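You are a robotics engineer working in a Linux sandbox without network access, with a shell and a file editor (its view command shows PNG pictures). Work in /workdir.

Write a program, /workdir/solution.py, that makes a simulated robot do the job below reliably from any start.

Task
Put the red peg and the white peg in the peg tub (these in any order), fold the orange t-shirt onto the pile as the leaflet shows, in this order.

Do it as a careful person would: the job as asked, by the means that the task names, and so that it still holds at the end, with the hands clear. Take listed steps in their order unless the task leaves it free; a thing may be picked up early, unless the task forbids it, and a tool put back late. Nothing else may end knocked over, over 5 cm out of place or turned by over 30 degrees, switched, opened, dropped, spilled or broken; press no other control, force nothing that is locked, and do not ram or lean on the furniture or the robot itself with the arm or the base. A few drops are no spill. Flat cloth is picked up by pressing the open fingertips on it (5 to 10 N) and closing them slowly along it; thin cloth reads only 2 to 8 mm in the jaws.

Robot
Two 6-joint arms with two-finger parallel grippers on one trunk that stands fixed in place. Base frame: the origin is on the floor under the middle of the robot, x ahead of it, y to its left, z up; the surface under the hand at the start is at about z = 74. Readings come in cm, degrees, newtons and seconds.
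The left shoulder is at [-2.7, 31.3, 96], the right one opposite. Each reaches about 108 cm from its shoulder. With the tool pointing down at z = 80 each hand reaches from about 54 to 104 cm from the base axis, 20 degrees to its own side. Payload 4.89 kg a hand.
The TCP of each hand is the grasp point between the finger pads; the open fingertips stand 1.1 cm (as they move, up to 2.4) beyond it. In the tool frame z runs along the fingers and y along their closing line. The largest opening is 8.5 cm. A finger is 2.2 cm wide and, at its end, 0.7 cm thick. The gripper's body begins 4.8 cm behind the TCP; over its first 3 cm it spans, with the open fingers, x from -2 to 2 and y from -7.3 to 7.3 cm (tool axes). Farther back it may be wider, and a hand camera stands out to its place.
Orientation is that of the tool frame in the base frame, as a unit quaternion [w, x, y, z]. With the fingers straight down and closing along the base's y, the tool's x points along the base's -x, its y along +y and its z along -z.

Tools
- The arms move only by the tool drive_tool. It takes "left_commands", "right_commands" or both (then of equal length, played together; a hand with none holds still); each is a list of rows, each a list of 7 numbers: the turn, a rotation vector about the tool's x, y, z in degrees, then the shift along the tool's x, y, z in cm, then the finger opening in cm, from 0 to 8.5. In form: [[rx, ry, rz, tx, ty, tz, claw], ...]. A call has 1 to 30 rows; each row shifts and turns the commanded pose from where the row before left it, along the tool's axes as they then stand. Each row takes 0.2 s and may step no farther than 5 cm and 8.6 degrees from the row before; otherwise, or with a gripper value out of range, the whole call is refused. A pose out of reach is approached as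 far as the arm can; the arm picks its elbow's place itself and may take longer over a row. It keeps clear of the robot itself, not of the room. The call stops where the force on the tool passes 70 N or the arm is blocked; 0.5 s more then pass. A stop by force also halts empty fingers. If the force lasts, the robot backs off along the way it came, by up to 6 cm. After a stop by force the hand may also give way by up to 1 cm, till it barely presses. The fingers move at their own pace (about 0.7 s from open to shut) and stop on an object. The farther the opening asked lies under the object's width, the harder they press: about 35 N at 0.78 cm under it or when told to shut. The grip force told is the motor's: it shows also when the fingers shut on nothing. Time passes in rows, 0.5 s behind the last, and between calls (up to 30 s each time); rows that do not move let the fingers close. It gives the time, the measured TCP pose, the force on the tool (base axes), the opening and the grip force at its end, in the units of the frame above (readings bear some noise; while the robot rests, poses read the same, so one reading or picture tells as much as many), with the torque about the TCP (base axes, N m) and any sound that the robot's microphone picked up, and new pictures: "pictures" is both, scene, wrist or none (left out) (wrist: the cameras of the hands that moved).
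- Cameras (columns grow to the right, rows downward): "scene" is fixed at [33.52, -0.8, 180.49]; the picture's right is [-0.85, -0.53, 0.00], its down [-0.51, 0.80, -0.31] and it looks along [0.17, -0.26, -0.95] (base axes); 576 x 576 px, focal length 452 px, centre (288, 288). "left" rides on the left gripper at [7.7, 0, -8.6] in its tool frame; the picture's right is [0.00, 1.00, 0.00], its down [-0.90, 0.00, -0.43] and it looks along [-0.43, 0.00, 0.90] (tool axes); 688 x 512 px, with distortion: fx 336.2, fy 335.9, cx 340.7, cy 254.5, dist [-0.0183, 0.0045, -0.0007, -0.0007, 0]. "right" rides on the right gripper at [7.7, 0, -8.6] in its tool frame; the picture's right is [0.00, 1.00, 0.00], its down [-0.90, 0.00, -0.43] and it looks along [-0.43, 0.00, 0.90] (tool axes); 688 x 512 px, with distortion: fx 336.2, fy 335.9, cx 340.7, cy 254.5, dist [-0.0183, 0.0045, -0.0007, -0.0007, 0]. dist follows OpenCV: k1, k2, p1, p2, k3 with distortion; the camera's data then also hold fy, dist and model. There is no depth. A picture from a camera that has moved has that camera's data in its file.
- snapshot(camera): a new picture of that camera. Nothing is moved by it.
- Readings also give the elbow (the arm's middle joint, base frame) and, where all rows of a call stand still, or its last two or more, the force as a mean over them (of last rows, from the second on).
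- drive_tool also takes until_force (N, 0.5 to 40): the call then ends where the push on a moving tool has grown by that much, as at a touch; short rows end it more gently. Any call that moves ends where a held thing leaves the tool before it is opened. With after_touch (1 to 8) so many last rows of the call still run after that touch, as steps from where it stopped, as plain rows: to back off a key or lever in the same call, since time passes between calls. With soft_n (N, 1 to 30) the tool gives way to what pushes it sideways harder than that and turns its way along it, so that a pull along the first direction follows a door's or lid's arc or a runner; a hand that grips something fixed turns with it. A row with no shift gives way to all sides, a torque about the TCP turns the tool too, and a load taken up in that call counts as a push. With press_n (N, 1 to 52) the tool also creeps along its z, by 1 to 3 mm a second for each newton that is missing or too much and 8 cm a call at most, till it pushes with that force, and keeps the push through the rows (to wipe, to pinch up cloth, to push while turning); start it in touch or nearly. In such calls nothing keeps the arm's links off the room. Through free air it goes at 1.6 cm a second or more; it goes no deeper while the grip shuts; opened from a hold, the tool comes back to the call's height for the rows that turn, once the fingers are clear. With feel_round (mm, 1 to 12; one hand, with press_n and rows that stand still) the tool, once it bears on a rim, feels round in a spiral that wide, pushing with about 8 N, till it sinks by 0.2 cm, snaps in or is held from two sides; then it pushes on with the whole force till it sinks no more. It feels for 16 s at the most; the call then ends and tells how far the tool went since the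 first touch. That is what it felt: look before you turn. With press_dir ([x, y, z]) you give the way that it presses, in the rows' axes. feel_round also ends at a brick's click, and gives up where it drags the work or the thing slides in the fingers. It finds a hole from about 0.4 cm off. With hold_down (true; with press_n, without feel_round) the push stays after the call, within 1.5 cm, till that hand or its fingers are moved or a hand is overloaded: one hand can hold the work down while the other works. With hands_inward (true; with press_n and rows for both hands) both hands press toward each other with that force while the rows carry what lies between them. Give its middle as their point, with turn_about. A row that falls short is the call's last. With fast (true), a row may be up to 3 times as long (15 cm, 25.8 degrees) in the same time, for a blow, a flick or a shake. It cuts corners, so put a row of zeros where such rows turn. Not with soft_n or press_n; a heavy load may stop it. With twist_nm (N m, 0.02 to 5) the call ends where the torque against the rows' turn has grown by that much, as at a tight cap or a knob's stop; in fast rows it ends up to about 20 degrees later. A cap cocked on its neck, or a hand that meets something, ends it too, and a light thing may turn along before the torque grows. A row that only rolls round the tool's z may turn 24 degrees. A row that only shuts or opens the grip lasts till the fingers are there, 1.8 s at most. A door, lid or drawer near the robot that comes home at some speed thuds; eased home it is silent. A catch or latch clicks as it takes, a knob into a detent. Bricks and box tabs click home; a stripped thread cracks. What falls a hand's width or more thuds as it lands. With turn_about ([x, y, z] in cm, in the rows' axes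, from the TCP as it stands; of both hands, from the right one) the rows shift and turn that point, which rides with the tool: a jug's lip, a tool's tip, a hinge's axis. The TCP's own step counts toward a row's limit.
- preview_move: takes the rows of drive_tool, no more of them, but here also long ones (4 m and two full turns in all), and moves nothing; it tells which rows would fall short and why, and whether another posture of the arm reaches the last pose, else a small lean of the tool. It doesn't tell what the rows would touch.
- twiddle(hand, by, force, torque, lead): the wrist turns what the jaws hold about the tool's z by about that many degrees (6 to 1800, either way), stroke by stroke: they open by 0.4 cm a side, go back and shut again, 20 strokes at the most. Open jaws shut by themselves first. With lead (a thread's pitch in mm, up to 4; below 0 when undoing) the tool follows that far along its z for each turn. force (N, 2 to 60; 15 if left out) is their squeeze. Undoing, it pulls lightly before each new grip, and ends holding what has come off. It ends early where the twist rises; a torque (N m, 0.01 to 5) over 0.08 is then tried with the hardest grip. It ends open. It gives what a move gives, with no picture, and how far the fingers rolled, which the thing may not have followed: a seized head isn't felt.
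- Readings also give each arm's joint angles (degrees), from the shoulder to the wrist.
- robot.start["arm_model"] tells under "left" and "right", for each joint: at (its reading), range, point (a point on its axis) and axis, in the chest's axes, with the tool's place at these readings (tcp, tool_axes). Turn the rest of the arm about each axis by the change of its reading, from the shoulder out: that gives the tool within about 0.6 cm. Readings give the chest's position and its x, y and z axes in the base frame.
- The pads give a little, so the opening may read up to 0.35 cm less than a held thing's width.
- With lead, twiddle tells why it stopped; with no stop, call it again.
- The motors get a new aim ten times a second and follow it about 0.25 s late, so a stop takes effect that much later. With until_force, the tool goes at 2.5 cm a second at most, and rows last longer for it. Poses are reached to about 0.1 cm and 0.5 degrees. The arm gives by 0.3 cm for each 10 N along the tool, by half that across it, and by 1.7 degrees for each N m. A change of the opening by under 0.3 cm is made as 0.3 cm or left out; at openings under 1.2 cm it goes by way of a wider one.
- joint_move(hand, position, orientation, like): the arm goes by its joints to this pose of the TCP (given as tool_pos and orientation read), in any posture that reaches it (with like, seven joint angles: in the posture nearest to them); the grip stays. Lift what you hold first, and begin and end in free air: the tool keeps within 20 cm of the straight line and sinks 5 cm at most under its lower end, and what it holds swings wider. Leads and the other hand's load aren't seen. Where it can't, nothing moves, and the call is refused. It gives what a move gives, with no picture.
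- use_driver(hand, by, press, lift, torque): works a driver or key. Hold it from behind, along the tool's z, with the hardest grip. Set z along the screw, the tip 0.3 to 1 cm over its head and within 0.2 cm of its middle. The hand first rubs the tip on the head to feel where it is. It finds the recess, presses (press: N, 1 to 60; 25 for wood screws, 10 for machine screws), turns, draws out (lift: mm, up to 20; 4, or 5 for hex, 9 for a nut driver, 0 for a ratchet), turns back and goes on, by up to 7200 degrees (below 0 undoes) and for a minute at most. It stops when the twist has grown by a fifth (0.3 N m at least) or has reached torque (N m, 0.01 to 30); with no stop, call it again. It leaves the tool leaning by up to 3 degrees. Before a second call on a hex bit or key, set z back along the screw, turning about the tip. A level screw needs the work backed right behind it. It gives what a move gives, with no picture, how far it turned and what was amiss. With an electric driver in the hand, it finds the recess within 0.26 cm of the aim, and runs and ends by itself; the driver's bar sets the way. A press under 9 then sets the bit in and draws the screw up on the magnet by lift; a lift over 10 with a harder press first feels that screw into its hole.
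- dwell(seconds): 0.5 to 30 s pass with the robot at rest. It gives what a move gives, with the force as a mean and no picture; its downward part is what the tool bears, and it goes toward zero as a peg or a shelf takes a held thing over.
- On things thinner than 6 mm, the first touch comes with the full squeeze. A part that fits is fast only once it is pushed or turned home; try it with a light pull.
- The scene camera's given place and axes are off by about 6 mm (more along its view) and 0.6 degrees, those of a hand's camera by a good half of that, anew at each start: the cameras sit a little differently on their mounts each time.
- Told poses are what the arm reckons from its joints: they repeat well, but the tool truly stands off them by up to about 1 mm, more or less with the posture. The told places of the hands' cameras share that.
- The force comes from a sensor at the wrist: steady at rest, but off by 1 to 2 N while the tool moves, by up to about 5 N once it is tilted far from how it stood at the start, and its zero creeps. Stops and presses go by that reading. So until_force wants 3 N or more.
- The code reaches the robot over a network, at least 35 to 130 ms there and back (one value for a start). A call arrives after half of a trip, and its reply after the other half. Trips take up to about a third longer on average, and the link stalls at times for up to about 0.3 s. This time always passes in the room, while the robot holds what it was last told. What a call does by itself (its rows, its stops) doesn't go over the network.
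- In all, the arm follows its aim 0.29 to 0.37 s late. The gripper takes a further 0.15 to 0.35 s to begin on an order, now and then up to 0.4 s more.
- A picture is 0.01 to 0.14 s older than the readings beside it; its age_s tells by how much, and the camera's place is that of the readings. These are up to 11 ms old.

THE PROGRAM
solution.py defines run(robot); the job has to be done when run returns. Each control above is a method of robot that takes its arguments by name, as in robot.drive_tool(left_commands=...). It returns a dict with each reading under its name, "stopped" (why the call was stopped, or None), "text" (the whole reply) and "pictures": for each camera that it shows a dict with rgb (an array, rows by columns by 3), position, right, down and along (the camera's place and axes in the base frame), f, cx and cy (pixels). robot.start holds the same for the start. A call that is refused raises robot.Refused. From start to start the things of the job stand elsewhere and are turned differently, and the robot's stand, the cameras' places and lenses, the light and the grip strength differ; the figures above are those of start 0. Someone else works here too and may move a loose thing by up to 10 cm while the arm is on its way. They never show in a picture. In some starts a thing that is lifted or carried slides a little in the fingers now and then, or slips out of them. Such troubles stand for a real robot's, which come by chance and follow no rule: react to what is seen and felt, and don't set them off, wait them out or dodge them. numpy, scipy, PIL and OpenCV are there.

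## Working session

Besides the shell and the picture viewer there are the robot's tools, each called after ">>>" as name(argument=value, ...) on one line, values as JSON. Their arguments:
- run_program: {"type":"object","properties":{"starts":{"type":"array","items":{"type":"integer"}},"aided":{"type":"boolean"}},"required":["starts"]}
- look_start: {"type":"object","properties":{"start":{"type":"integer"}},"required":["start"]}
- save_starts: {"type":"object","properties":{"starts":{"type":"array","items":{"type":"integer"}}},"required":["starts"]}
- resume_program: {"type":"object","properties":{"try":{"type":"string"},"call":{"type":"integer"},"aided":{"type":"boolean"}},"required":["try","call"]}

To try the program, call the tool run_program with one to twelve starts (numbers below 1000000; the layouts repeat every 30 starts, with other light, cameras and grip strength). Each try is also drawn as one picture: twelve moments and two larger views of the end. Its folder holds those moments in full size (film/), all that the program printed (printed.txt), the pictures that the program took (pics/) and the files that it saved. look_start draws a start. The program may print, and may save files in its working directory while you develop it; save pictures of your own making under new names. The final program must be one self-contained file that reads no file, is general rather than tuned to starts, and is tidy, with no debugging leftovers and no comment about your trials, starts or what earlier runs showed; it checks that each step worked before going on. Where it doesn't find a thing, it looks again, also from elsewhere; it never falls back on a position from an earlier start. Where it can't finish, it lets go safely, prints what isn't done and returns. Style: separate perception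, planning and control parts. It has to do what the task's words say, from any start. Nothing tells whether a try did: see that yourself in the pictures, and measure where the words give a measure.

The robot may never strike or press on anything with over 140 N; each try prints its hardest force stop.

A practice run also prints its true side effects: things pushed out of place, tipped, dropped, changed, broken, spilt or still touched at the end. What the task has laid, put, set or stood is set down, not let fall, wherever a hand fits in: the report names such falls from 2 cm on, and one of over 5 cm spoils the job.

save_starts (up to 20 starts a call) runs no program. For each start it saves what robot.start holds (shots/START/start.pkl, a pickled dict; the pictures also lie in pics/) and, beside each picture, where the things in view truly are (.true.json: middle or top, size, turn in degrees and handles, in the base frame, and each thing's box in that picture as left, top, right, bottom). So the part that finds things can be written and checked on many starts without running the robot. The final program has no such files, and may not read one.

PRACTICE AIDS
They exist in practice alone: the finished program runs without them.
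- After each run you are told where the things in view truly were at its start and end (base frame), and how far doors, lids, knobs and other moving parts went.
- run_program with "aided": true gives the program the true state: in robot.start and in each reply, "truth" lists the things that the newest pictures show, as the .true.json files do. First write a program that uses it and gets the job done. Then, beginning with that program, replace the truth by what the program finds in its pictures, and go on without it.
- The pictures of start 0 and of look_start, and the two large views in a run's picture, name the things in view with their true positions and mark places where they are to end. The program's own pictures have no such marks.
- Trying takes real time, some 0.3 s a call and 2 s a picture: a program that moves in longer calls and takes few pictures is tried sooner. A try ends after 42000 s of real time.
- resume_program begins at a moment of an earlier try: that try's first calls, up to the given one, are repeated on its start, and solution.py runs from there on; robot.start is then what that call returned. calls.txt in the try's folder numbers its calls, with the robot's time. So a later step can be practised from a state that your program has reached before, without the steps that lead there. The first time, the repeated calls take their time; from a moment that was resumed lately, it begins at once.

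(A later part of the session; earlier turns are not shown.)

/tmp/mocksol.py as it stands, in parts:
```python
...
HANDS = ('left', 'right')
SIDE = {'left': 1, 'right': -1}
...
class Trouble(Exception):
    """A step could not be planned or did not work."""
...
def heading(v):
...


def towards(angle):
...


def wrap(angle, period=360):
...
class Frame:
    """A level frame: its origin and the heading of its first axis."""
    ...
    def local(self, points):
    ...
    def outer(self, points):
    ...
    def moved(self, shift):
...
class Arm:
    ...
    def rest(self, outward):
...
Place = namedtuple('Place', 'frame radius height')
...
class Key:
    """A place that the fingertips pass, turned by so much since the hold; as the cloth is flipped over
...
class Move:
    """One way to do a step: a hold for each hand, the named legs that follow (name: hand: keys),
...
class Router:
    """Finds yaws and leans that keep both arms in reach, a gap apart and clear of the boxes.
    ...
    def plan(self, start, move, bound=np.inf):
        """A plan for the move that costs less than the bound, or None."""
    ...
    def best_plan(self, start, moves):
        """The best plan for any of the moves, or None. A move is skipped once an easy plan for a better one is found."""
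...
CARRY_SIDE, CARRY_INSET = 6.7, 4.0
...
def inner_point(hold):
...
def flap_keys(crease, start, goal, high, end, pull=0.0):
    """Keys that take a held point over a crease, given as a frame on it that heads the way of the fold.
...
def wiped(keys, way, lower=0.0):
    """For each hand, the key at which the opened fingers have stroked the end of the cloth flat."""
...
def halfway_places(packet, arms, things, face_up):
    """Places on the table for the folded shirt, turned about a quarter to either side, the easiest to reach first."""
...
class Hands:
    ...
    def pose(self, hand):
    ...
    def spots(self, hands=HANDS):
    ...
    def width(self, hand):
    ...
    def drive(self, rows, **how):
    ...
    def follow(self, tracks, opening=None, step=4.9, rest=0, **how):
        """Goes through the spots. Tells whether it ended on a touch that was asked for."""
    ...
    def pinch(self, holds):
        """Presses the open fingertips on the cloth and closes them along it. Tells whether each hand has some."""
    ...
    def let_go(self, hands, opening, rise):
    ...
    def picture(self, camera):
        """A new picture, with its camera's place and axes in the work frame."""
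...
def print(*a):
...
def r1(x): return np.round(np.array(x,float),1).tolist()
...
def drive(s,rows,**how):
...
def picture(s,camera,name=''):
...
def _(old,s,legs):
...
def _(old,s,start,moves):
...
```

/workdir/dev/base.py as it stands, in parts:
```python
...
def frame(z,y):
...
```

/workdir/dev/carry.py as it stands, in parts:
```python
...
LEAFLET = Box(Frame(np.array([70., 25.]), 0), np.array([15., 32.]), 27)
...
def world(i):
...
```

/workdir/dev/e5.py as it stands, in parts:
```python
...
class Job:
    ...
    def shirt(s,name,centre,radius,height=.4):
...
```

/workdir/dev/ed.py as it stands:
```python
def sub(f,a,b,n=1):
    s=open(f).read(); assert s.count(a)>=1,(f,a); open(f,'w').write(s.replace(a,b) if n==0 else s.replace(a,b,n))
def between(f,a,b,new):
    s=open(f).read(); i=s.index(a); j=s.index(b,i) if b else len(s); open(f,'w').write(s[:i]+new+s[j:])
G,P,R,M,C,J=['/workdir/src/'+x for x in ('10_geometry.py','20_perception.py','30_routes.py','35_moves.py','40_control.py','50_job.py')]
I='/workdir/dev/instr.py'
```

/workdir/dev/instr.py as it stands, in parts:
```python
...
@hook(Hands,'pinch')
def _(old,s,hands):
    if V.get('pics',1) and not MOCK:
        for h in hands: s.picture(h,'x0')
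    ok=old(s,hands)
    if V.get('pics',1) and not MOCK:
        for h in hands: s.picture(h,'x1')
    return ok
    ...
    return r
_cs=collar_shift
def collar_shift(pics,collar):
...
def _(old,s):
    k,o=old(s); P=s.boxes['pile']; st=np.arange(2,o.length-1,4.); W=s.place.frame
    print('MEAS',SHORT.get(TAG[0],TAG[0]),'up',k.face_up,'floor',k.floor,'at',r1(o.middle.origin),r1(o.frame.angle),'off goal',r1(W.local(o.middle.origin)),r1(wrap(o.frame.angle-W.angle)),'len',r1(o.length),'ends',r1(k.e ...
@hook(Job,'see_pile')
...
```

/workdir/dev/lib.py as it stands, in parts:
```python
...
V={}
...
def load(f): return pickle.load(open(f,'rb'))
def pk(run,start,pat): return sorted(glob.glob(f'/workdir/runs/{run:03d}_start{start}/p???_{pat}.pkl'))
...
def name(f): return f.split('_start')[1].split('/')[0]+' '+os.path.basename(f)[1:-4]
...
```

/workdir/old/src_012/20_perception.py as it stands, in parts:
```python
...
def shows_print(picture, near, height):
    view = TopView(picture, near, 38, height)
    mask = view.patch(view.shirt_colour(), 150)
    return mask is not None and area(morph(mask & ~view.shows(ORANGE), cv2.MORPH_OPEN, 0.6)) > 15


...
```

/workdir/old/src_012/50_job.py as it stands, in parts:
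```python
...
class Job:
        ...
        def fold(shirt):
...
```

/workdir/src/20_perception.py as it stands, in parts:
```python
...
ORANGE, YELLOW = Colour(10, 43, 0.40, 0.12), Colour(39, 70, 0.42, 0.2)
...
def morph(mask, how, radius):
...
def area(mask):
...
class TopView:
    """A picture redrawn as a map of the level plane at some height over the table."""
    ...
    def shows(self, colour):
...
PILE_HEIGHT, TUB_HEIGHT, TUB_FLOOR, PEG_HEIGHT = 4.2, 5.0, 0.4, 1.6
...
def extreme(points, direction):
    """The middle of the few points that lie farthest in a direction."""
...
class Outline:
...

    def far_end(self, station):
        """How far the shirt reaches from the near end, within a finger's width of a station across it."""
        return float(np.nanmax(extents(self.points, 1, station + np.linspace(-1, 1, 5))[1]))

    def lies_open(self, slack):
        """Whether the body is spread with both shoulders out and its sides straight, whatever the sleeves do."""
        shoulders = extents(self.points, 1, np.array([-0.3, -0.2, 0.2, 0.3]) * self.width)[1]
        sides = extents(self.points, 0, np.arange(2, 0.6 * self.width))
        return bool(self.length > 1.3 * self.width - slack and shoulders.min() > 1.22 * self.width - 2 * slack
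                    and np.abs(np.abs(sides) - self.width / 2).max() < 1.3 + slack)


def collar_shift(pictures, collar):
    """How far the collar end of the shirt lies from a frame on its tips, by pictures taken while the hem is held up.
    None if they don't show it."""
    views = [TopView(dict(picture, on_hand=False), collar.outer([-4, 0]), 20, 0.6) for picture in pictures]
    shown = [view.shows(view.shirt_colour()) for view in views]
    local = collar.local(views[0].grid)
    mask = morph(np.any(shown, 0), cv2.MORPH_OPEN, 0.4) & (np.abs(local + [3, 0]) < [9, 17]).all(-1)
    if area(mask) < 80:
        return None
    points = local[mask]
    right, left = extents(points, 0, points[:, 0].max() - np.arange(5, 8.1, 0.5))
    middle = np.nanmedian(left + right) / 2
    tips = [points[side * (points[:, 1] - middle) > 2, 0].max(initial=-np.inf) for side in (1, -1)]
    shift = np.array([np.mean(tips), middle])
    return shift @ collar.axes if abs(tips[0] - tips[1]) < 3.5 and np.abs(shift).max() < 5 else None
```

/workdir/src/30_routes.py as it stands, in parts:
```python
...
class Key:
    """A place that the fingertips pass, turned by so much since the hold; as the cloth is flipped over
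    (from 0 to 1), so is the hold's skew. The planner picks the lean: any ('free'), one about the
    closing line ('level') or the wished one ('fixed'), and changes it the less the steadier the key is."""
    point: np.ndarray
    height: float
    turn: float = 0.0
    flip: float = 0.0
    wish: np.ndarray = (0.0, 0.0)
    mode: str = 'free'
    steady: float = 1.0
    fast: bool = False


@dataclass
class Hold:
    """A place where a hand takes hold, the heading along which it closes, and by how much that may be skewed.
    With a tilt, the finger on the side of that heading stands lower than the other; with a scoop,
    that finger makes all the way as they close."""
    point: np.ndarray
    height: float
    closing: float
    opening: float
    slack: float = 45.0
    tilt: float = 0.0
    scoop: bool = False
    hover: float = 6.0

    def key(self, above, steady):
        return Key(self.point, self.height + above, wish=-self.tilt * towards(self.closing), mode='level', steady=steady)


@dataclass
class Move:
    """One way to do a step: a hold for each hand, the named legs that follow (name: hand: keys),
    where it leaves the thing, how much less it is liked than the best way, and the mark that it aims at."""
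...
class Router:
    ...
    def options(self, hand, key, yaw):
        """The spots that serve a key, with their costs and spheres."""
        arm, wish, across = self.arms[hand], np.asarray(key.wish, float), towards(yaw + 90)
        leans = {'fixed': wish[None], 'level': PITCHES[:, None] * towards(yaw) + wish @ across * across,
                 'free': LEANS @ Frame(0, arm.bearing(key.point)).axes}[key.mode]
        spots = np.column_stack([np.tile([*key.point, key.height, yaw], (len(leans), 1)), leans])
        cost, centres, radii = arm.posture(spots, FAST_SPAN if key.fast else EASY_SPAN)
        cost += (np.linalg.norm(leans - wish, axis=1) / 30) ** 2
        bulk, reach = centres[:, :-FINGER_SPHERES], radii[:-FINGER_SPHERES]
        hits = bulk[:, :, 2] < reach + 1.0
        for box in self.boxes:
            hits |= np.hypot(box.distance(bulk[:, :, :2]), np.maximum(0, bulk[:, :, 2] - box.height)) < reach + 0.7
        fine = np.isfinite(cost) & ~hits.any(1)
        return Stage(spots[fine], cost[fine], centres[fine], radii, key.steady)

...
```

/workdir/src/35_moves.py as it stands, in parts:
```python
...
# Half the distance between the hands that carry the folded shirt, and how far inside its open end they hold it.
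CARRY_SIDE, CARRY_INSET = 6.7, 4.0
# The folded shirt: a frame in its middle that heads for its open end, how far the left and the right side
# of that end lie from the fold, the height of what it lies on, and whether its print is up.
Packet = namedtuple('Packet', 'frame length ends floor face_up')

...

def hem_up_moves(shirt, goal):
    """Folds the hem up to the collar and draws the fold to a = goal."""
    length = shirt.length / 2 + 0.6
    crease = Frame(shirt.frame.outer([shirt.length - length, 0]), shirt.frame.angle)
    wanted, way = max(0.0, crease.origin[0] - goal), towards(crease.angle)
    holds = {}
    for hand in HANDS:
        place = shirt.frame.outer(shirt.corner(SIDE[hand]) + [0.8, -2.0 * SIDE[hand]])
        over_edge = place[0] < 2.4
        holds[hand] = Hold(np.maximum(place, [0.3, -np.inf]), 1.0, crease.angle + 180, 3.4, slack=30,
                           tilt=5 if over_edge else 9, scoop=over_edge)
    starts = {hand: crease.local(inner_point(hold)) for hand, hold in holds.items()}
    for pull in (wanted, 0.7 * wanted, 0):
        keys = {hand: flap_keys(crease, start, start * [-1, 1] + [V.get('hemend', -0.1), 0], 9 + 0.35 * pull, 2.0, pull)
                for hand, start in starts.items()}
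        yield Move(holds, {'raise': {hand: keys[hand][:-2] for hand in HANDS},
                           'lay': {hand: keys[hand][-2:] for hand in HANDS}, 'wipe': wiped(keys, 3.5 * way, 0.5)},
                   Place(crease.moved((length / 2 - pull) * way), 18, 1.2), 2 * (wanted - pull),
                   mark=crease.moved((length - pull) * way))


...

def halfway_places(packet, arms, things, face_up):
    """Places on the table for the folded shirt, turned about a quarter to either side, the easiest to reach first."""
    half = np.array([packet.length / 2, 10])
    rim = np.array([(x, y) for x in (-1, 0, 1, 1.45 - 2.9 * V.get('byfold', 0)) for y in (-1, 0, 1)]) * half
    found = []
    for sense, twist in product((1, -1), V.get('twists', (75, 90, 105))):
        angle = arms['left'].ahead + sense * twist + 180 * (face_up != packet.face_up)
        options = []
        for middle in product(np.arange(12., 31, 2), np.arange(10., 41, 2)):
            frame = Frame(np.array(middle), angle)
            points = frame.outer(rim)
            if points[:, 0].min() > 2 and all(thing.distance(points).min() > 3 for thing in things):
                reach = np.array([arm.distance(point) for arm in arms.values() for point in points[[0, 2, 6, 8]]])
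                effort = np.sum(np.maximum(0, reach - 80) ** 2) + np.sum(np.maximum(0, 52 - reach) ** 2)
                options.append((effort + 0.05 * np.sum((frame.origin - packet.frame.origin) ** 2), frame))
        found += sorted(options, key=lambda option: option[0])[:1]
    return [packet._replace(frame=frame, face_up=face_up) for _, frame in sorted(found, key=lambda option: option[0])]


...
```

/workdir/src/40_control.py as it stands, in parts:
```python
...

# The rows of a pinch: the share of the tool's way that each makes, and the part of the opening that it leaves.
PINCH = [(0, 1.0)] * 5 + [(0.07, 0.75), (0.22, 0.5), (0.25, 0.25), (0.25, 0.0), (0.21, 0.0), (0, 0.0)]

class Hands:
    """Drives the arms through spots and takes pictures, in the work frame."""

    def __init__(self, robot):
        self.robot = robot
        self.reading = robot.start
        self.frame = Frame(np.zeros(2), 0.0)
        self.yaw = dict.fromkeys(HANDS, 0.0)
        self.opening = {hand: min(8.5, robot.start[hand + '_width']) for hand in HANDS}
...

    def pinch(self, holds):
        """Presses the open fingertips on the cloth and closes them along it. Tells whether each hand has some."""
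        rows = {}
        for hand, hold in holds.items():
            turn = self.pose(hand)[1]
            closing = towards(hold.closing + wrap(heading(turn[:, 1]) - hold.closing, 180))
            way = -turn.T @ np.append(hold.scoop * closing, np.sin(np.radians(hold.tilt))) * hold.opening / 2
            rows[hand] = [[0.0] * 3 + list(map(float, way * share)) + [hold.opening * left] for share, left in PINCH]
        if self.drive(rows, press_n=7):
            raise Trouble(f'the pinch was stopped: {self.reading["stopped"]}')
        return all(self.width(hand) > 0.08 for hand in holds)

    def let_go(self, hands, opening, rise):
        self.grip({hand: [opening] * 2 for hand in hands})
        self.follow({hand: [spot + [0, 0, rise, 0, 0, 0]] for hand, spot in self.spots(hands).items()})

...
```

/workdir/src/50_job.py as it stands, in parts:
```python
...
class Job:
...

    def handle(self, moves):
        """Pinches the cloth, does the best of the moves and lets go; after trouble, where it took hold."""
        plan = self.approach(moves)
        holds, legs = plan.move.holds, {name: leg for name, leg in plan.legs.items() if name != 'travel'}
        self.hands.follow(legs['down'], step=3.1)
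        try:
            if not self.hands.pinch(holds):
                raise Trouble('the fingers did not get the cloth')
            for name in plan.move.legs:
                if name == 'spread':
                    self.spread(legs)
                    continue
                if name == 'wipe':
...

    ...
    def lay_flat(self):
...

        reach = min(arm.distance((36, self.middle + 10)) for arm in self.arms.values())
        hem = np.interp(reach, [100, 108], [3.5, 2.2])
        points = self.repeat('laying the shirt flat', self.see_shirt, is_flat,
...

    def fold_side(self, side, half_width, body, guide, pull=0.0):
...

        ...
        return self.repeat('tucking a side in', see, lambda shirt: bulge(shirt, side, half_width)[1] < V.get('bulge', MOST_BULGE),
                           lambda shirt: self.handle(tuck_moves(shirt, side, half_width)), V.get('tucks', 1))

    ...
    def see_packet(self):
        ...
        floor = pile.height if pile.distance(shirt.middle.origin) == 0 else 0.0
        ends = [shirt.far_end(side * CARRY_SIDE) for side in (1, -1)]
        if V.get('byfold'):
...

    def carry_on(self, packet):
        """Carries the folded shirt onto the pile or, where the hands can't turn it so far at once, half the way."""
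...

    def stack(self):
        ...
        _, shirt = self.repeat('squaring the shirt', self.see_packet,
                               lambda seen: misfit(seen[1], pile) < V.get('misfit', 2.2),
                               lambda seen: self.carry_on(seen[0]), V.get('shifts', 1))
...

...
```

View /tmp/s.png

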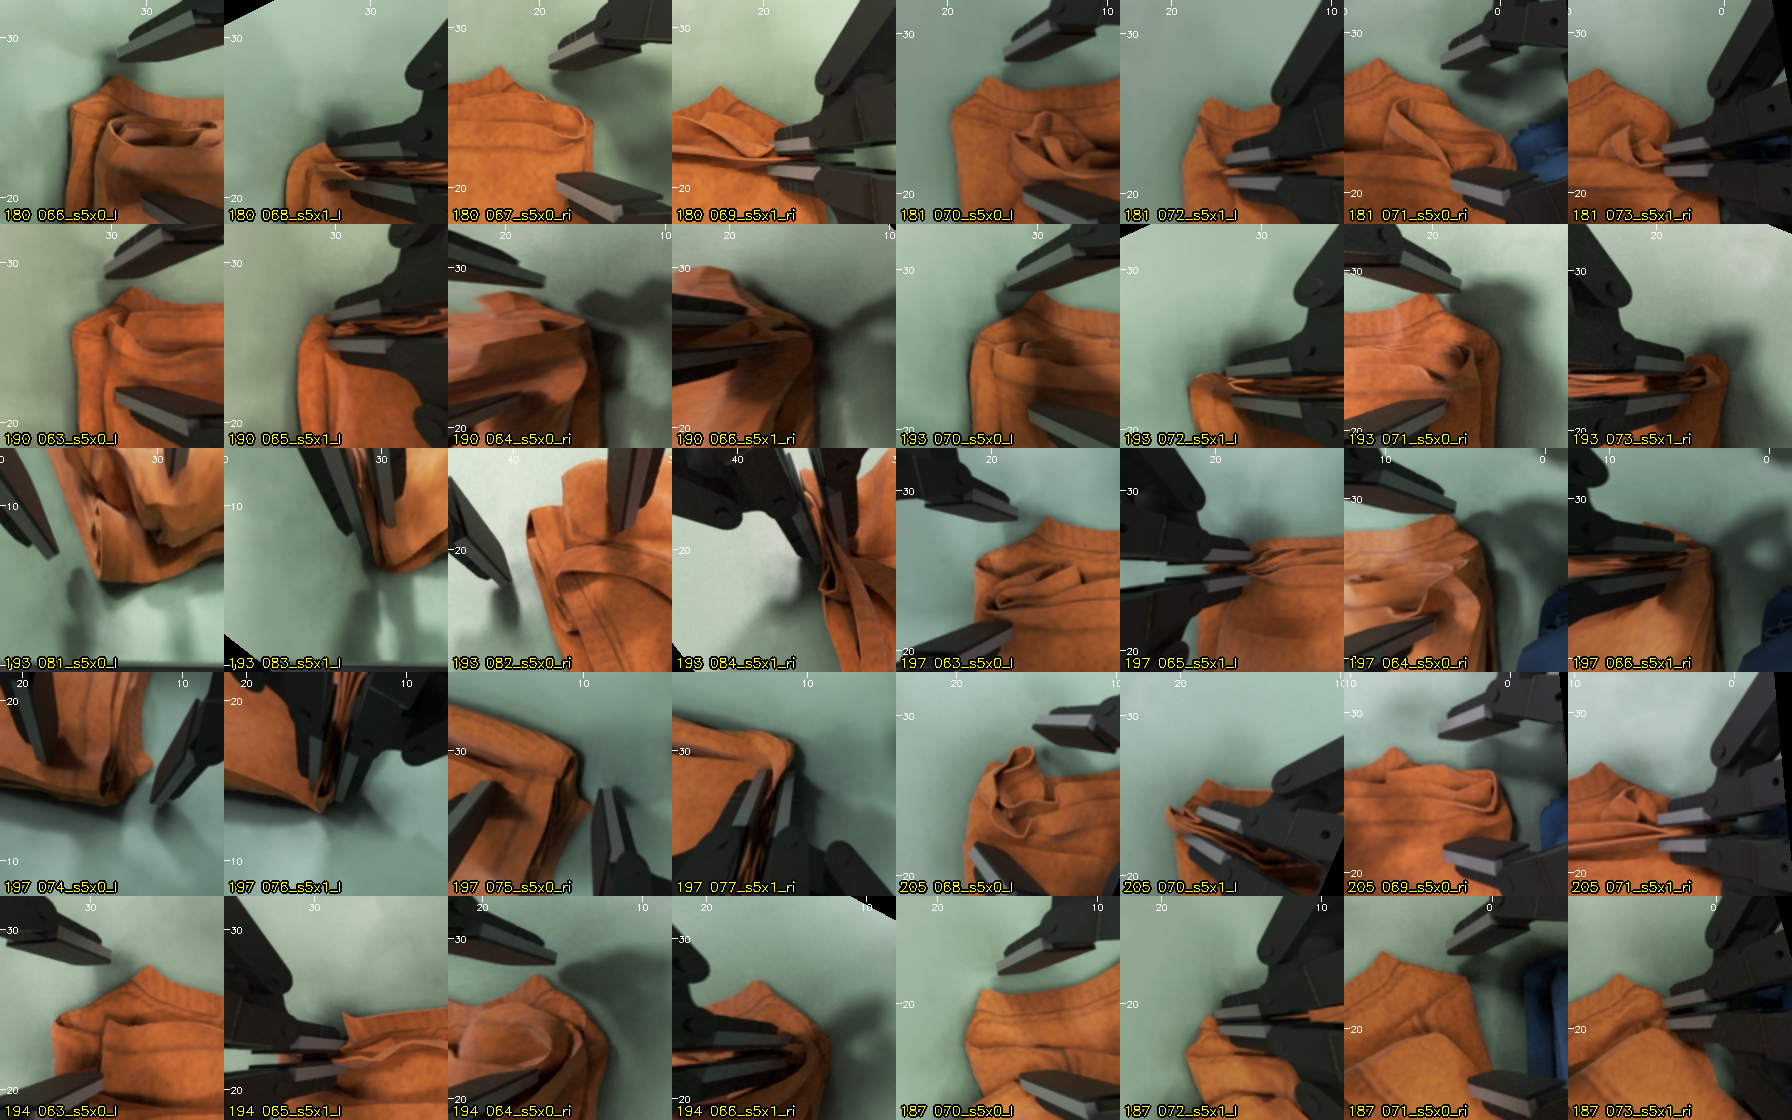

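```bash
cd /workdir; for s in 193 197 184; do echo == $s; grep -A2 "MEAS s[56]" runs/014_start$s/log.txt | cut -c1-220; grep "truth s[56] " runs/014_start$s/log.txt | cut -c1-330; grep PILE runs/014_start$s/log.txt | tail -1; done
```

```text
== 193
MEAS s5 up False floor 0.0 at [16.5, 25.0] 1.0 off goal [1.8, -0.5] -0.3 len 22.4 ends [22.1, 21.9] 
     left [9.2, 9.3, 9.2, 9.4, 9.3] 
     right [-9.2, -9.3, -9.4, -9.4, -9.3]
--
MEAS s5 up True floor 0.0 at [15.6, 26.5] 107.1 off goal [0.6, 0.3] 2.1 len 21.3 ends [20.8, 21.3] 
     left [9.2, 9.3, 9.4, 9.4, 9.5] 
     right [-9.2, -9.3, -9.4, -9.5, -9.6]
--
MEAS s5 up True floor 4.2 at [13.0, -9.8] 6.6 off goal [-1.2, -0.2] 2.2 len 21.5 ends [20.8, 21.3] misfit 1.7 [] 
     left [9.2, 9.4, 9.5, 9.4, 9.2] 
     right [-9.5, -9.4, -9.5, -9.5, -9.4]
--
MEAS s6 up True floor 4.2 at [13.0, -9.8] 6.7 off goal [-1.2, -0.3] 2.2 len 21.5 ends [20.9, 21.4] misfit 1.7 [] 
     left [9.3, 9.4, 9.5, 9.5, 9.2] 
     right [-9.5, -9.4, -9.5, -9.5, -9.4]
   truth s5 {'centre': [16.1, 24.8, 1.3], 'corners': [[25.7, 16.1, 0.8], [26.1, 34.2, 1.2], [6.3, 33.4, 1.1], [6.5, 15.8, 1.3]], 'top_z': 77.7, 'own_corners': [[25.6, 22.0, 1.1], [26.0, 27.1, 0.5], [17.9, 24.7, 2.4], [16.7, 19.4, 1.3]], 'lies_open': 0.26, 'neck': [27.4, 25.0, 0.2]}
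   truth s5 {'centre': [16.0, 25.6, 1.3], 'corners': [[27.3, 19.0, 1.9], [20.7, 39.0, 0.7], [4.3, 33.2, 0.9], [10.5, 14.1, 1.6]], 'top_z': 77.6, 'own_corners': [[10.3, 34.5, 0.9], [14.9, 36.4, 1.4], [16.6, 26.1, 0.7], [11.8, 24.1, 1.7]], 'lies_open': 0.26, 'neck': [13.0, 35.3, 1.3]}
   truth s5 {'centre': [12.6, -9.9, 5.5], 'corners': [[24.3, -17.4, 5.4], [22.3, -0.3, 5.0], [2.0, -2.4, 6.4], [4.5, -19.9, 5.7]], 'top_z': 81.8, 'own_corners': [[22.4, -6.7, 5.1], [24.2, -11.0, 5.7], [12.8, -9.9, 4.7], [11.1, -5.6, 5.7]], 'lies_open': 0.26, 'neck': [22.8, -9.5, 5.4]}
   truth s6 {'centre': [12.6, -9.9, 5.5], 'corners': [[24.3, -17.4, 5.4], [22.3, -0.3, 5.0], [2.0, -2.4, 6.4], [4.5, -19.9, 5.7]], 'top_z': 81.8, 'own_corners': [[22.4, -6.7, 5.1], [24.2, -11.0, 5.7], [12.8, -9.9, 4.7], [11.1, -5.6, 5.7]], 'lies_open': 0.26, 'neck': [22.8, -9.5, 5.4]}
PILE [14.2, -9.5] 4.5 [23.1, 19.1] true [14.8, -9.8, 3.1] 5.0
== 197
MEAS s5 up False floor 0.0 at [16.8, 11.8] 2.9 off goal [2.2, -2.2] 3.0 len 22.3 ends [21.8, 21.7] 
     left [9.1, 9.3, 9.5, 9.3, 9.1] 
     right [-8.9, -9.3, -9.3, -9.3, -9.1]
--
MEAS s5 up False floor 0.0 at [23.3, 21.6] -102.7 off goal [-1.3, -1.1] 2.3 len 21.3 ends [20.8, 21.1] 
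     left [8.9, 9.3, 9.5, 9.5, 8.9] 
     right [-9.2, -9.3, -9.4, -9.4, -9.4]
--
MEAS s5 up True floor 4.2 at [16.0, -10.8] 2.3 off goal [1.2, -0.6] -0.5 len 21.0 ends [20.4, 20.9] misfit 1.4 [] 
     left [9.3, 9.3, 9.2, 9.0, 8.8] 
     right [-9.4, -9.3, -9.3, -9.0, -8.8]
--
MEAS s6 up True floor 4.2 at [16.0, -10.8] 2.4 off goal [1.2, -0.6] -0.3 len 21.0 ends [20.3, 20.8] misfit 1.4 [] 
     left [9.3, 9.3, 9.2, 9.0, 8.8] 
     right [-9.3, -9.3, -9.3, -9.0, -8.8]
   truth s5 {'centre': [16.3, 11.1, 1.4], 'corners': [[27.0, 4.0, 0.5], [26.4, 20.5, 0.4], [6.1, 19.9, 1.2], [7.2, 2.3, 1.4]], 'top_z': 78.8, 'own_corners': [[25.3, 9.6, 0.7], [25.9, 15.7, 0.7], [17.9, 8.3, 1.6], [20.2, 7.7, 1.3]], 'lies_open': 0.28, 'neck': [27.8, 11.6, 0.2]}
   truth s5 {'centre': [23.7, 21.8, 1.3], 'corners': [[34.9, 29.1, 1.1], [17.5, 32.8, 1.0], [12.9, 14.4, 2.9], [30.0, 10.0, 0.8]], 'top_z': 77.7, 'own_corners': [[19.5, 12.8, 1.1], [25.1, 11.4, 1.3], [21.2, 22.4, 1.6], [19.7, 19.5, 1.3]], 'lies_open': 0.27, 'neck': [21.4, 11.8, 0.2]}
   truth s5 {'centre': [14.8, -10.6, 5.5], 'corners': [[26.8, -17.0, 5.4], [25.1, -1.0, 4.6], [5.4, -1.7, 5.6], [6.7, -20.1, 4.7]], 'top_z': 81.8, 'own_corners': [[25.0, -8.6, 5.5], [25.4, -13.4, 6.0], [13.6, -9.3, 5.7], [14.4, -8.0, 4.9]], 'lies_open': 0.26, 'neck': [24.8, -9.7, 6.5]}
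   truth s6 {'centre': [14.8, -10.6, 5.5], 'corners': [[26.8, -17.0, 5.4], [25.1, -1.0, 4.6], [5.4, -1.7, 5.6], [6.7, -20.1, 4.7]], 'top_z': 81.8, 'own_corners': [[25.0, -8.6, 5.5], [25.4, -13.4, 6.0], [13.6, -9.3, 5.7], [14.4, -8.0, 4.9]], 'lies_open': 0.26, 'neck': [24.8, -9.7, 6.5]}
PILE [14.8, -10.2] 2.7 [22.7, 18.9] true [14.9, -10.2, 3.1] 3.0
== 184
MEAS s5 up False floor 0.0 at [16.4, 25.5] -2.0 off goal [1.6, 0.0] -0.1 len 22.7 ends [22.4, 22.8] 
     left [9.5, 9.4, 9.4, 9.3, 9.4] 
     right [-9.5, -9.6, -9.4, -9.3, -9.4]
--
MEAS s5 up True floor 4.2 at [14.1, -7.6] 11.8 off goal [-1.7, 1.0] 8.6 len 23.5 ends [23.5, 23.4] misfit 4.2 ['its size is not that of the pile', 'its edges are off those of the pile'] 
     left [9.7, 10.3, 11.1, 11.9, 11.5, 7.4] 
     right [-9.4, -10.4, -11.2, -11.9, -11.5, -8.6]
--
MEAS s6 up True floor 4.2 at [14.1, -7.6] 11.9 off goal [-1.7, 1.0] 8.6 len 23.5 ends [23.5, 23.4] misfit 4.2 ['its size is not that of the pile', 'its edges are off those of the pile'] 
     left [9.7, 10.3, 11.2, 11.9, 11.5, 7.4] 
     right [-9.3, -10.4, -11.4, -11.9, -11.5, -8.5]
--
MEAS s6 up True floor 4.2 at [15.5, -8.2] 4.5 off goal [-0.3, 0.3] 1.2 len 22.4 ends [22.5, 22.2] misfit 0.8 ['its size is not that of the pile', 'its edges are off those of the pile'] 
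     left [9.6, 10.1, 10.8, 11.3, 11.6] 
     right [-9.0, -10.2, -10.9, -11.4, -11.7]
   truth s5 {'centre': [15.5, 25.4, 1.3], 'corners': [[25.0, 16.7, 1.9], [26.5, 34.3, 0.9], [6.0, 35.0, 0.7], [6.1, 16.6, 1.4]], 'top_z': 77.9, 'own_corners': [[25.6, 20.8, 1.3], [25.4, 27.8, 0.4], [15.5, 20.6, 1.1], [16.7, 27.0, 0.7]], 'lies_open': 0.26, 'neck': [26.9, 26.8, 0.2]}
   truth s5 {'centre': [12.9, -8.6, 5.4], 'corners': [[24.0, -17.7, 2.5], [20.7, 4.1, 5.1], [1.6, -1.2, 6.2], [5.6, -18.5, 6.7]], 'top_z': 82.2, 'own_corners': [[16.0, 5.1, 3.4], [17.3, -19.4, 0.3], [19.4, -7.2, 4.8], [18.6, -7.3, 5.2]], 'lies_open': 0.33, 'neck': [24.7, -7.1, 4.3]}
   truth s6 {'centre': [12.9, -8.6, 5.4], 'corners': [[24.0, -17.7, 2.5], [20.7, 4.1, 5.1], [1.6, -1.2, 6.2], [5.6, -18.5, 6.7]], 'top_z': 82.2, 'own_corners': [[16.0, 5.1, 3.4], [17.3, -19.4, 0.3], [19.4, -7.2, 4.8], [18.6, -7.3, 5.2]], 'lies_open': 0.33, 'neck': [24.7, -7.1, 4.3]}
   truth s6 {'centre': [15.5, -8.8, 5.2], 'corners': [[24.6, -20.5, 2.1], [24.3, 3.0, 6.7], [4.6, 0.0, 5.5], [5.2, -17.8, 5.3]], 'top_z': 82.0, 'own_corners': [[22.4, 3.3, 4.5], [24.8, -16.5, 1.6], [22.2, -8.5, 4.9], [21.4, -6.9, 4.7]], 'lies_open': 0.32, 'neck': [26.7, -9.2, 3.2]}
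PILE [15.8, -8.5] 3.3 [23.0, 19.1] true [15.8, -9.0, 3.1] 3.5
```

```bash
cd /workdir; cat > /tmp/e.py <<'E'
from ed import *
# --- routes: keen keys, firm holds
sub(R,'''    closing line ('level') or the wished one ('fixed'), and changes it the less the steadier the key is."""''',
'''    closing line ('level') or the wished one ('fixed'). It keeps the nearer to the wish the keener the key is,
    and changes it the less the steadier the key is."""''')
sub(R,'''    fast: bool = False


@dataclass
class Hold:''','''    fast: bool = False
    keen: float = 1.0


@dataclass
class Hold:''')
sub(R,'''    that finger makes all the way as they close."""''','''    that finger makes all the way as they close. A pinch presses with the force and should read the least width;
    one that sweeps should leave no cloth behind that finger."""''')
sub(R,'''    hover: float = 6.0

    def key(self, above, steady):
        return Key(self.point, self.height + above, wish=-self.tilt * towards(self.closing), mode='level', steady=steady)
''','''    hover: float = 6.0
    force: float = 7.0
    least: float = 0.08
    sweeps: bool = False

    def key(self, above, steady):
        return Key(self.point, self.height + above, wish=-self.tilt * towards(self.closing), mode='level', steady=steady,
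                   keen=5 if self.sweeps and not above else 1)
''')
sub(R,"cost += (np.linalg.norm(leans - wish, axis=1) / 30) ** 2","cost += key.keen * (np.linalg.norm(leans - wish, axis=1) / 30) ** 2")
# --- moves
sub(M,"CARRY_SIDE, CARRY_INSET = 6.7, 4.0","CARRY_SIDE, CARRY_INSET = 6.1, 5.5")
sub(M,'''# The folded shirt: a frame in its middle that heads for its open end, how far the left and the right side
# of that end lie from the fold, the height of what it lies on, and whether its print is up.
Packet = namedtuple('Packet', 'frame length ends floor face_up')''','''# The folded shirt: a frame in its middle that heads for its open end, the left and the right tip of its collar
# as seen from the middle of the fold, the height of what it lies on, and whether its print is up.
Packet = namedtuple('Packet', 'frame length tips floor face_up')''')
between(M,"def hem_up_moves","def halfway_places",'''def hem_hold(shirt, side):
    """A hold at a corner of the folded hem. The outer finger stands on the table, if there is room for it."""
    corner, closing = shirt.frame.outer(shirt.corner(side) - [0, 2.0 * side]), shirt.frame.angle + 180
    if corner[0] < 1.6:
        return Hold(np.maximum(corner + [0.8, 0], [0.3, -np.inf]), 1.0, closing, 3.4, 30, 5, True, least=0.27)
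    return Hold(np.maximum(corner + [1.1, 0], [2.8, -np.inf]), 1.0, closing, 3.8, 30, 13, True, force=9, least=0.27)


def hem_up_moves(shirt, goal):
    """Folds the hem up to just short of the collar and draws the fold to a = goal."""
    length = shirt.length / 2 + V.get('short', 1.0)
    crease = Frame(shirt.frame.outer([shirt.length - length, 0]), shirt.frame.angle)
    wanted, way = max(0.0, crease.origin[0] - goal), towards(crease.angle)
    holds = {hand: hem_hold(shirt, SIDE[hand]) for hand in HANDS}
    starts = {hand: crease.local(inner_point(hold)) for hand, hold in holds.items()}
    for pull in (wanted, 0.85 * wanted, 0.7 * wanted, 0):
        keys = {hand: flap_keys(crease, start, start * [-1, 1] - [0.1, 0], 9 + 0.35 * min(pull, 18), 2.0, pull)
                for hand, start in starts.items()}
        yield Move(holds, {'raise': {hand: keys[hand][:-2] for hand in HANDS},
                           'lay': {hand: keys[hand][-2:] for hand in HANDS}, 'wipe': wiped(keys, 3.5 * way, 0.5)},
                   Place(crease.moved((length / 2 - pull) * way), 18, 1.2), 2 * (wanted - pull),
                   mark=crease.moved((length - pull) * way))


def carry_keys(start, end, hang, floors, station, twist, flip):
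    """Keys for a hand that holds so far from the fold, at a station across it; start and end are frames on the fold."""
    def key(frame, along, across, height, lean, turn, flipped):
        return Key(frame.outer([along, across]), height, turn, flip * flipped, -lean * towards(frame.angle), steady=6)

    top, over, count = max(*floors, 1.0) + hang + 3, start.outer([0.45 * hang, 0]), int(abs(twist) / 20) + 1
    keys = [key(start, along, station, height, lean, 0, flipped) for along, height, lean, flipped in
            ((hang, floors[0] + 3, 10, 0), (0.6 * hang, floors[0] + 0.8 * hang, 0, 0.3), (0.45 * hang, top, 0, 0.5))]
    for part in np.arange(1, count + 1) / count:
        middle = Frame(over + part * (end.origin - over), start.angle + part * twist)
        keys.append(key(middle, 0, station, top, 0, part * twist, 0.5))
    return keys + [key(end, along, -station if flip else station, floors[1] + height, lean, twist, flipped)
                   for along, height, lean, flipped in
                   ((0.3, hang + 0.3, 0, 0.5), (3.7, hang - 1.7, 0, 0.5), (0.55 * hang, 0.62 * hang, 8, 0.6),
                    (0.85 * hang, 0.3 * hang + 0.7, 15, 0.8), (hang, 1.7, 20, 1))]


def carry_moves(packet, goal):
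    """Lifts the folded shirt by its open end, turns it as it hangs and lays it as the goal lies:
    onward, or else back over its fold, which turns it over."""
    flip, hang = packet.face_up != goal.face_up, packet.tips[:, 0].min() - V.get('inset', CARRY_INSET)
    start = Frame(packet.frame.outer([-packet.length / 2, 0]), packet.frame.angle)
    end = Frame(goal.frame.outer([-packet.length / 2 + (-0.8 if flip else 1.0), 0]), goal.frame.angle)
    least = wrap(end.angle - start.angle + 180 * flip)
    twists = [least] + [least - 360 * np.sign(least)] * int(abs(least) > 140)
    styles = V.get('styles', ((16, 0, 0), (12, 0, 15), (12, 30, 30), (8, 30, 50))) if packet.floor == 0 else ((6, 0, 0), (6, 30, 20))
    for (tilt, slack, penalty), tips, twist in product(styles, (packet.tips, packet.tips[::-1]), twists):
        holds, keys = {}, {}
        for hand, (tip, station) in zip(HANDS, tips):
            opening = min(8.4, tip + 1.1 - hang)
            height = packet.floor + 0.3 + (opening / 2 + 0.7) * np.sin(np.radians(tilt))
            holds[hand] = Hold(start.outer([hang + opening / 2, station]), height, start.angle, opening, slack, tilt, True,
                               force=V.get('force', 12), least=0.4, sweeps=True)
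            keys[hand] = carry_keys(start, end, hang, (packet.floor, goal.floor), station, twist, flip)
        yield Move(holds, {'lay': keys, 'wipe': wiped(keys, 5.5 * towards(end.angle), -V.get('wipeup', 0.3))},
                   Place(goal.frame, 18, goal.floor + 1.3), penalty)


''')
sub(M,"(-1, 0, 1, 1.45 - 2.9 * V.get('byfold', 0))","(-1, 0, 1, 1.45)")
# --- perception
between(P,"    def far_end","    def lies_open",'''    def collar_tips(self, side):
        """Two points of the far end, so far to the left and to the right of the collar's middle."""
        across = self.points[:, 1]
        tips = [extreme(self.points[np.abs(across - station) < 2.2], (1, 0)) for station in (side, -side)]
        middle = np.clip((tips[0][1] + tips[1][1]) / 2, -1.2, 1.2)
        return np.array([[tips[0][0], middle + side], [tips[1][0], middle - side]])

''')
sub(P,"def collar_shift",'''def left_behind(picture, sweep, floor):
    """How many square cm of the shirt lie where a finger has swept. The frame is at the pinch and heads outward."""
    view = TopView(dict(picture, on_hand=False), sweep.origin, 9, floor + 0.1)
    swept = (np.abs(sweep.local(view.grid) - [5.2, 0]) < [2.2, 3.0]).all(-1)
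    return area(morph(view.shows(ORANGE._replace(brightness=0.25)), cv2.MORPH_OPEN, 0.2) & swept)


def collar_shift''')
# --- control
between(C,"# The rows of a pinch","class Hands","\n")
between(C,"    def pinch","    def let_go",'''    def pinch(self, holds, harder):
        """Presses the open fingertips on the cloth and closes them slowly along it; the tool follows a little later."""
        widest = max(hold.opening for hold in holds.values())
        still, count = int(3 + 0.9 * widest), max(4, int(widest / 0.75))
        shut = np.clip((np.arange(still + count + 2) + 1 - still) / count, 0, 1)
        shares = np.diff(np.interp(np.arange(len(shut) + 1) - 1.75, np.arange(len(shut)), shut))
        rows = {}
        for hand, hold in holds.items():
            turn = self.pose(hand)[1]
            closing = towards(hold.closing + wrap(heading(turn[:, 1]) - hold.closing, 180))
            sink = np.sin(np.radians(hold.tilt)) + 0.06 * hold.sweeps
            way = -turn.T @ np.append(hold.scoop * closing, sink) * hold.opening / 2
            rows[hand] = [[0.0] * 3 + list(map(float, way * share)) + [float(hold.opening * (1 - part))]
                          for share, part in zip(shares, shut)]
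        if self.drive(rows, press_n=max(hold.force for hold in holds.values()) + harder):
            raise Trouble(f'the pinch was stopped: {self.reading["stopped"]}')

''')
# --- job
sub(J,'''    def handle(self, moves):''','''    def has_cloth(self, hand, hold):
        if not hold.least < self.hands.width(hand) < 1.8:
            return False
        if not hold.sweeps:
            return True
        spot = self.hands.spots()[hand]
        return left_behind(self.hands.picture(hand), Frame(spot[:2], hold.closing), PILE_HEIGHT * (spot[2] > 3)) < 1.5

    def take_hold(self, plan):
        """Pinches the cloth. A hand that did not get it well lets go and tries again, harder."""
        holds = plan.move.holds
        for harder in (0, 3, 6):
            if harder:
                self.hands.let_go(holds, 2.5, 3)
                self.hands.follow({hand: plan.legs['travel'][hand][-1:] for hand in holds},
                                  opening={hand: hold.opening for hand, hold in holds.items()})
            self.hands.follow({hand: plan.legs['down'][hand] for hand in holds}, step=3.1)
            self.hands.pinch(holds, harder)
            holds = {hand: hold for hand, hold in holds.items() if not self.has_cloth(hand, hold)}
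            if not holds:
                return
        if any(hold.sweeps or not 0.08 < self.hands.width(hand) < 1.8 for hand, hold in holds.items()):
            raise Trouble('the fingers did not get the cloth')

    def handle(self, moves):''')
between(J,"        self.hands.follow(legs['down'], step=3.1)\n        try:","            for name in plan.move.legs","        try:\n            self.take_hold(plan)\n")
sub(J,"np.interp(reach, [100, 108], [3.5, 2.2])","np.interp(reach, [97, 102, 108], [4.6, 3.5, 2.2])")
sub(J,"V.get('tucks', 1)","V.get('tucks', 2)")
between(J,"        ends = [shirt.far_end","    def carry_on","        return Packet(shirt.middle, shirt.length, shirt.collar_tips(CARRY_SIDE), floor, face_up), shirt\n\n")
sub(J,"V.get('misfit', 2.2)","V.get('misfit', 2.3)")
# --- instr
sub(I,"def _(old,s,hands):\n","def _(old,s,hands,harder):\n"); sub(I,"ok=old(s,hands)","ok=old(s,hands,harder)")
sub(I,"'ends',r1(k.ends)","'tips',r1(k.tips)")
sub(I,"_cs=collar_shift","_lb=left_behind\ndef left_behind(*a):\n    r=0 if MOCK else _lb(*a); print('   LEFT BEHIND',round(r,1)); return r\n_cs=collar_shift")
E
dev/py /tmp/e.py; sed -n '/def handle/,/def spread/p' src/50_job.py
cat > /tmp/a.py <<'E'
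from lib import *
for s in (180,181,190,193,197,205,194,187):
    f0=pk(14,s,'s5x0_*')[:4]; f1=pk(14,s,'s5x1_*')[:4]
    for a,b in list(zip(f0,f1))[:4 if s in(193,197) else 2]:
        p=load(b); h='left' if 'left' in a else 'right'; sp=p['spots'][h]; c=np.array(p['truth']['orange t-shirt']['centre'][:2]); ang=sp[3]+90
        if towards(ang)@(sp[:2]-c)<0: ang+=180
        print(name(b),round(left_behind(p,Frame(sp[:2]-1.5*towards(ang),ang),0),1))
still,count=9,8
shut = np.clip((np.arange(still + count + 2) + 1 - still) / count, 0, 1)
shares = np.diff(np.interp(np.arange(len(shut) + 1) - 1.75, np.arange(len(shut)), shut)); print(shut,shares,shares.sum())
E
dev/py /tmp/a.py
```

```text
    def handle(self, moves):
        """Pinches the cloth, does the best of the moves and lets go; after trouble, where it took hold."""
        plan = self.approach(moves)
        holds, legs = plan.move.holds, {name: leg for name, leg in plan.legs.items() if name != 'travel'}
        try:
            self.take_hold(plan)
            for name in plan.move.legs:
                if name == 'spread':
                    self.spread(legs)
                    continue
                if name == 'wipe':
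                    self.hands.grip({hand: [2.5] * 2 for hand in holds})
                self.hands.follow(legs[name], **PACE[name])
                if name == 'raise':
                    self.aim(legs, plan.move.mark)
            self.place = plan.move.result
        except Trouble:
            self.hands.retrace(list(legs.values()))
            raise
        finally:
            self.hands.let_go(holds, 3.6, 7)

    def spread(self, legs):
180 068_s5x1_left 0.0
180 069_s5x1_right 3.5
181 072_s5x1_left 10.4
181 073_s5x1_right 5.6
190 065_s5x1_left 0.0
190 066_s5x1_right 3.4
193 072_s5x1_left 0.0
193 073_s5x1_right 0.0
193 083_s5x1_left 0.0
193 084_s5x1_right 0.0
197 065_s5x1_left 0.0
197 066_s5x1_right 0.2
197 076_s5x1_left 0.0
197 077_s5x1_right 0.0
205 070_s5x1_left 4.8
205 071_s5x1_right 2.4
194 065_s5x1_left 2.1
194 066_s5x1_right 8.0
187 072_s5x1_left 0.0
187 073_s5x1_right 0.8
[0.    0.    0.    0.    0.    0.    0.    0.    0.    0.125 0.25  0.375
 0.5   0.625 0.75  0.875 1.    1.    1.   ] [0.      0.      0.      0.      0.      0.      0.      0.      0.
 0.03125 0.125   0.125   0.125   0.125   0.125   0.125   0.125   0.09375
 0.     ] 1.0
```

```bash
cd /workdir; cat > /tmp/e.py <<'E'
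from ed import *
sub(P,"[5.2, 0]) < [2.2, 3.0]","[4.8, 0]) < [2.4, 3.0]")
sub(P,"view.shows(ORANGE._replace(brightness=0.25))","view.shows(ORANGE)")
sub(J,"(spot[2] > 3)) < 1.5","(spot[2] > 3)) < 1.2")
E
dev/py /tmp/e.py; sed -i 's/sp\[:2\]-1.5\*/sp[:2]-0.9*/' /tmp/a.py; dev/py /tmp/a.py | head -20 | awk '{printf "%s ",$3}'; echo
cat > /tmp/f.py <<'E'
from carry import *
DIAG=(1,2,3,7,9,11,18,23,25,29)
for i in map(int,sys.argv[1:]):
    arms,pile,tub=world(i); R=Router(arms,[pile,tub,LEAFLET],2.5,40); start={h:a.rest(40) for h,a in arms.items()}
    b=11.5 if i in DIAG+(17,) else max(24.8,arms['left'].base[1]-64)
    for fold in (4.5,0,-4):
        t=time.time(); L=22.6
        k=Packet(Frame(np.array([fold+L/2,b]),0.5),L,np.array([[L,6.1],[L,-6.1]]),0.,False); goal=k._replace(frame=pile.frame,floor=4.2,face_up=True)
        def d(p): return 'NONE' if p is None else f"{p.cost:.0f}/{p.move.penalty:.0f} lean {[round(float(p.legs['down'][h][-1][4:]@towards(p.move.holds[h].closing+90))) for h in HANDS]}"
        out=f'{i} fold {fold} direct '+d(R.best_plan(start,carry_moves(k,goal)))
        if i not in DIAG or i in (7,2):
            moves=[]
            for place in halfway_places(k,arms,[pile,tub],True)[:4]:
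                on=R.best_plan(start,carry_moves(place,goal))
                if on: moves+=[replace(m,penalty=m.penalty+on.cost,mark=on) for m in carry_moves(k,place)]
            p=R.best_plan(start,moves); out+=' | two '+d(p)+(' then '+d(p.move.mark)+f' tilt {p.move.holds["left"].tilt} via {r1([*p.move.result.frame.origin,p.move.result.frame.angle])}' if p else '')
        print(out,f'{time.time()-t:.0f}s',flush=True)
E
(printf '%s\n' 2 10 1 13 25 0 29 17 4 12 14 26 20 7| OMP_NUM_THREADS=1 timeout 570 xargs -P2 -n1 dev/py /tmp/f.py) 2>&1 | sort -n -s -k1,1
```

```text
0.0 3.5 10.7 5.7 0.0 4.5 0.0 0.0 0.0 0.0 0.0 0.3 0.0 0.0 4.7 2.4 2.1 8.4 0.0 0.9 
0 fold 4.5 direct NONE | two 43/31 lean [-4, 4] then 31/0 lean [-12, 12] tilt 16 via [30.0, 38.0, 104.5] 81s
0 fold 0 direct NONE | two 43/31 lean [-4, 4] then 31/0 lean [-12, 12] tilt 16 via [30.0, 38.0, 104.5] 79s
1 fold 4.5 direct 69/15 lean [12, 36] 26s
1 fold 0 direct 43/0 lean [0, 24] 8s
1 fold -4 direct 40/0 lean [-12, 16] 8s
2 fold 4.5 direct 153/30 lean [26, 48] | two 267/167 lean [34, 33] then 137/30 lean [-8, -29] tilt 12 via [26.0, 12.0, 149.5] 55s
2 fold 0 direct 130/30 lean [19, 41] | two 244/167 lean [19, 24] then 137/30 lean [-8, -29] tilt 12 via [26.0, 12.0, 149.5] 64s
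2 fold -4 direct 95/15 lean [12, 40] | two 210/137 lean [24, 32] then 137/30 lean [-8, -29] tilt 16 via [26.0, 12.0, 149.5] 60s
10 fold 4.5 direct 107/15 lean [-4, 44] | two 97/45 lean [-4, 44] then 30/0 lean [-4, 20] tilt 12 via [14.0, 20.0, 269.8] 109s
10 fold 0 direct 81/0 lean [-4, 32] | two 71/30 lean [0, 32] then 30/0 lean [-4, 20] tilt 16 via [14.0, 20.0, 269.8] 105s
10 fold -4 direct 73/0 lean [-12, 20] | two 61/30 lean [-4, 20] then 30/0 lean [-4, 20] tilt 16 via [14.0, 20.0, 269.8] 106s
13 fold 4.5 direct NONE | two 60/34 lean [-8, 8] then 34/0 lean [-24, -4] tilt 16 via [14.0, 26.0, 89.5] 53s
13 fold 0 direct NONE | two 59/34 lean [-4, 4] then 34/0 lean [-24, -4] tilt 16 via [14.0, 26.0, 89.5] 57s
13 fold -4 direct NONE | two 59/34 lean [-4, 4] then 34/0 lean [-24, -4] tilt 16 via [14.0, 26.0, 89.5] 63s
17 fold 4.5 direct 45/0 lean [-16, 12] | two 44/26 lean [-4, 4] then 26/0 lean [-16, 12] tilt 16 via [24.0, 20.0, 254.8] 57s
17 fold 0 direct 46/0 lean [-16, 16] | two 44/26 lean [-4, 4] then 26/0 lean [-16, 12] tilt 16 via [24.0, 20.0, 254.8] 60s
25 fold 4.5 direct 142/30 lean [26, 48] 24s
25 fold 0 direct 117/30 lean [19, 41] 29s
25 fold -4 direct 77/15 lean [12, 40] 29s
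29 fold 4.5 direct 63/15 lean [4, 28] 28s
29 fold 0 direct 40/0 lean [-8, 20] 8s
29 fold -4 direct 38/0 lean [-12, 20] 8s
```

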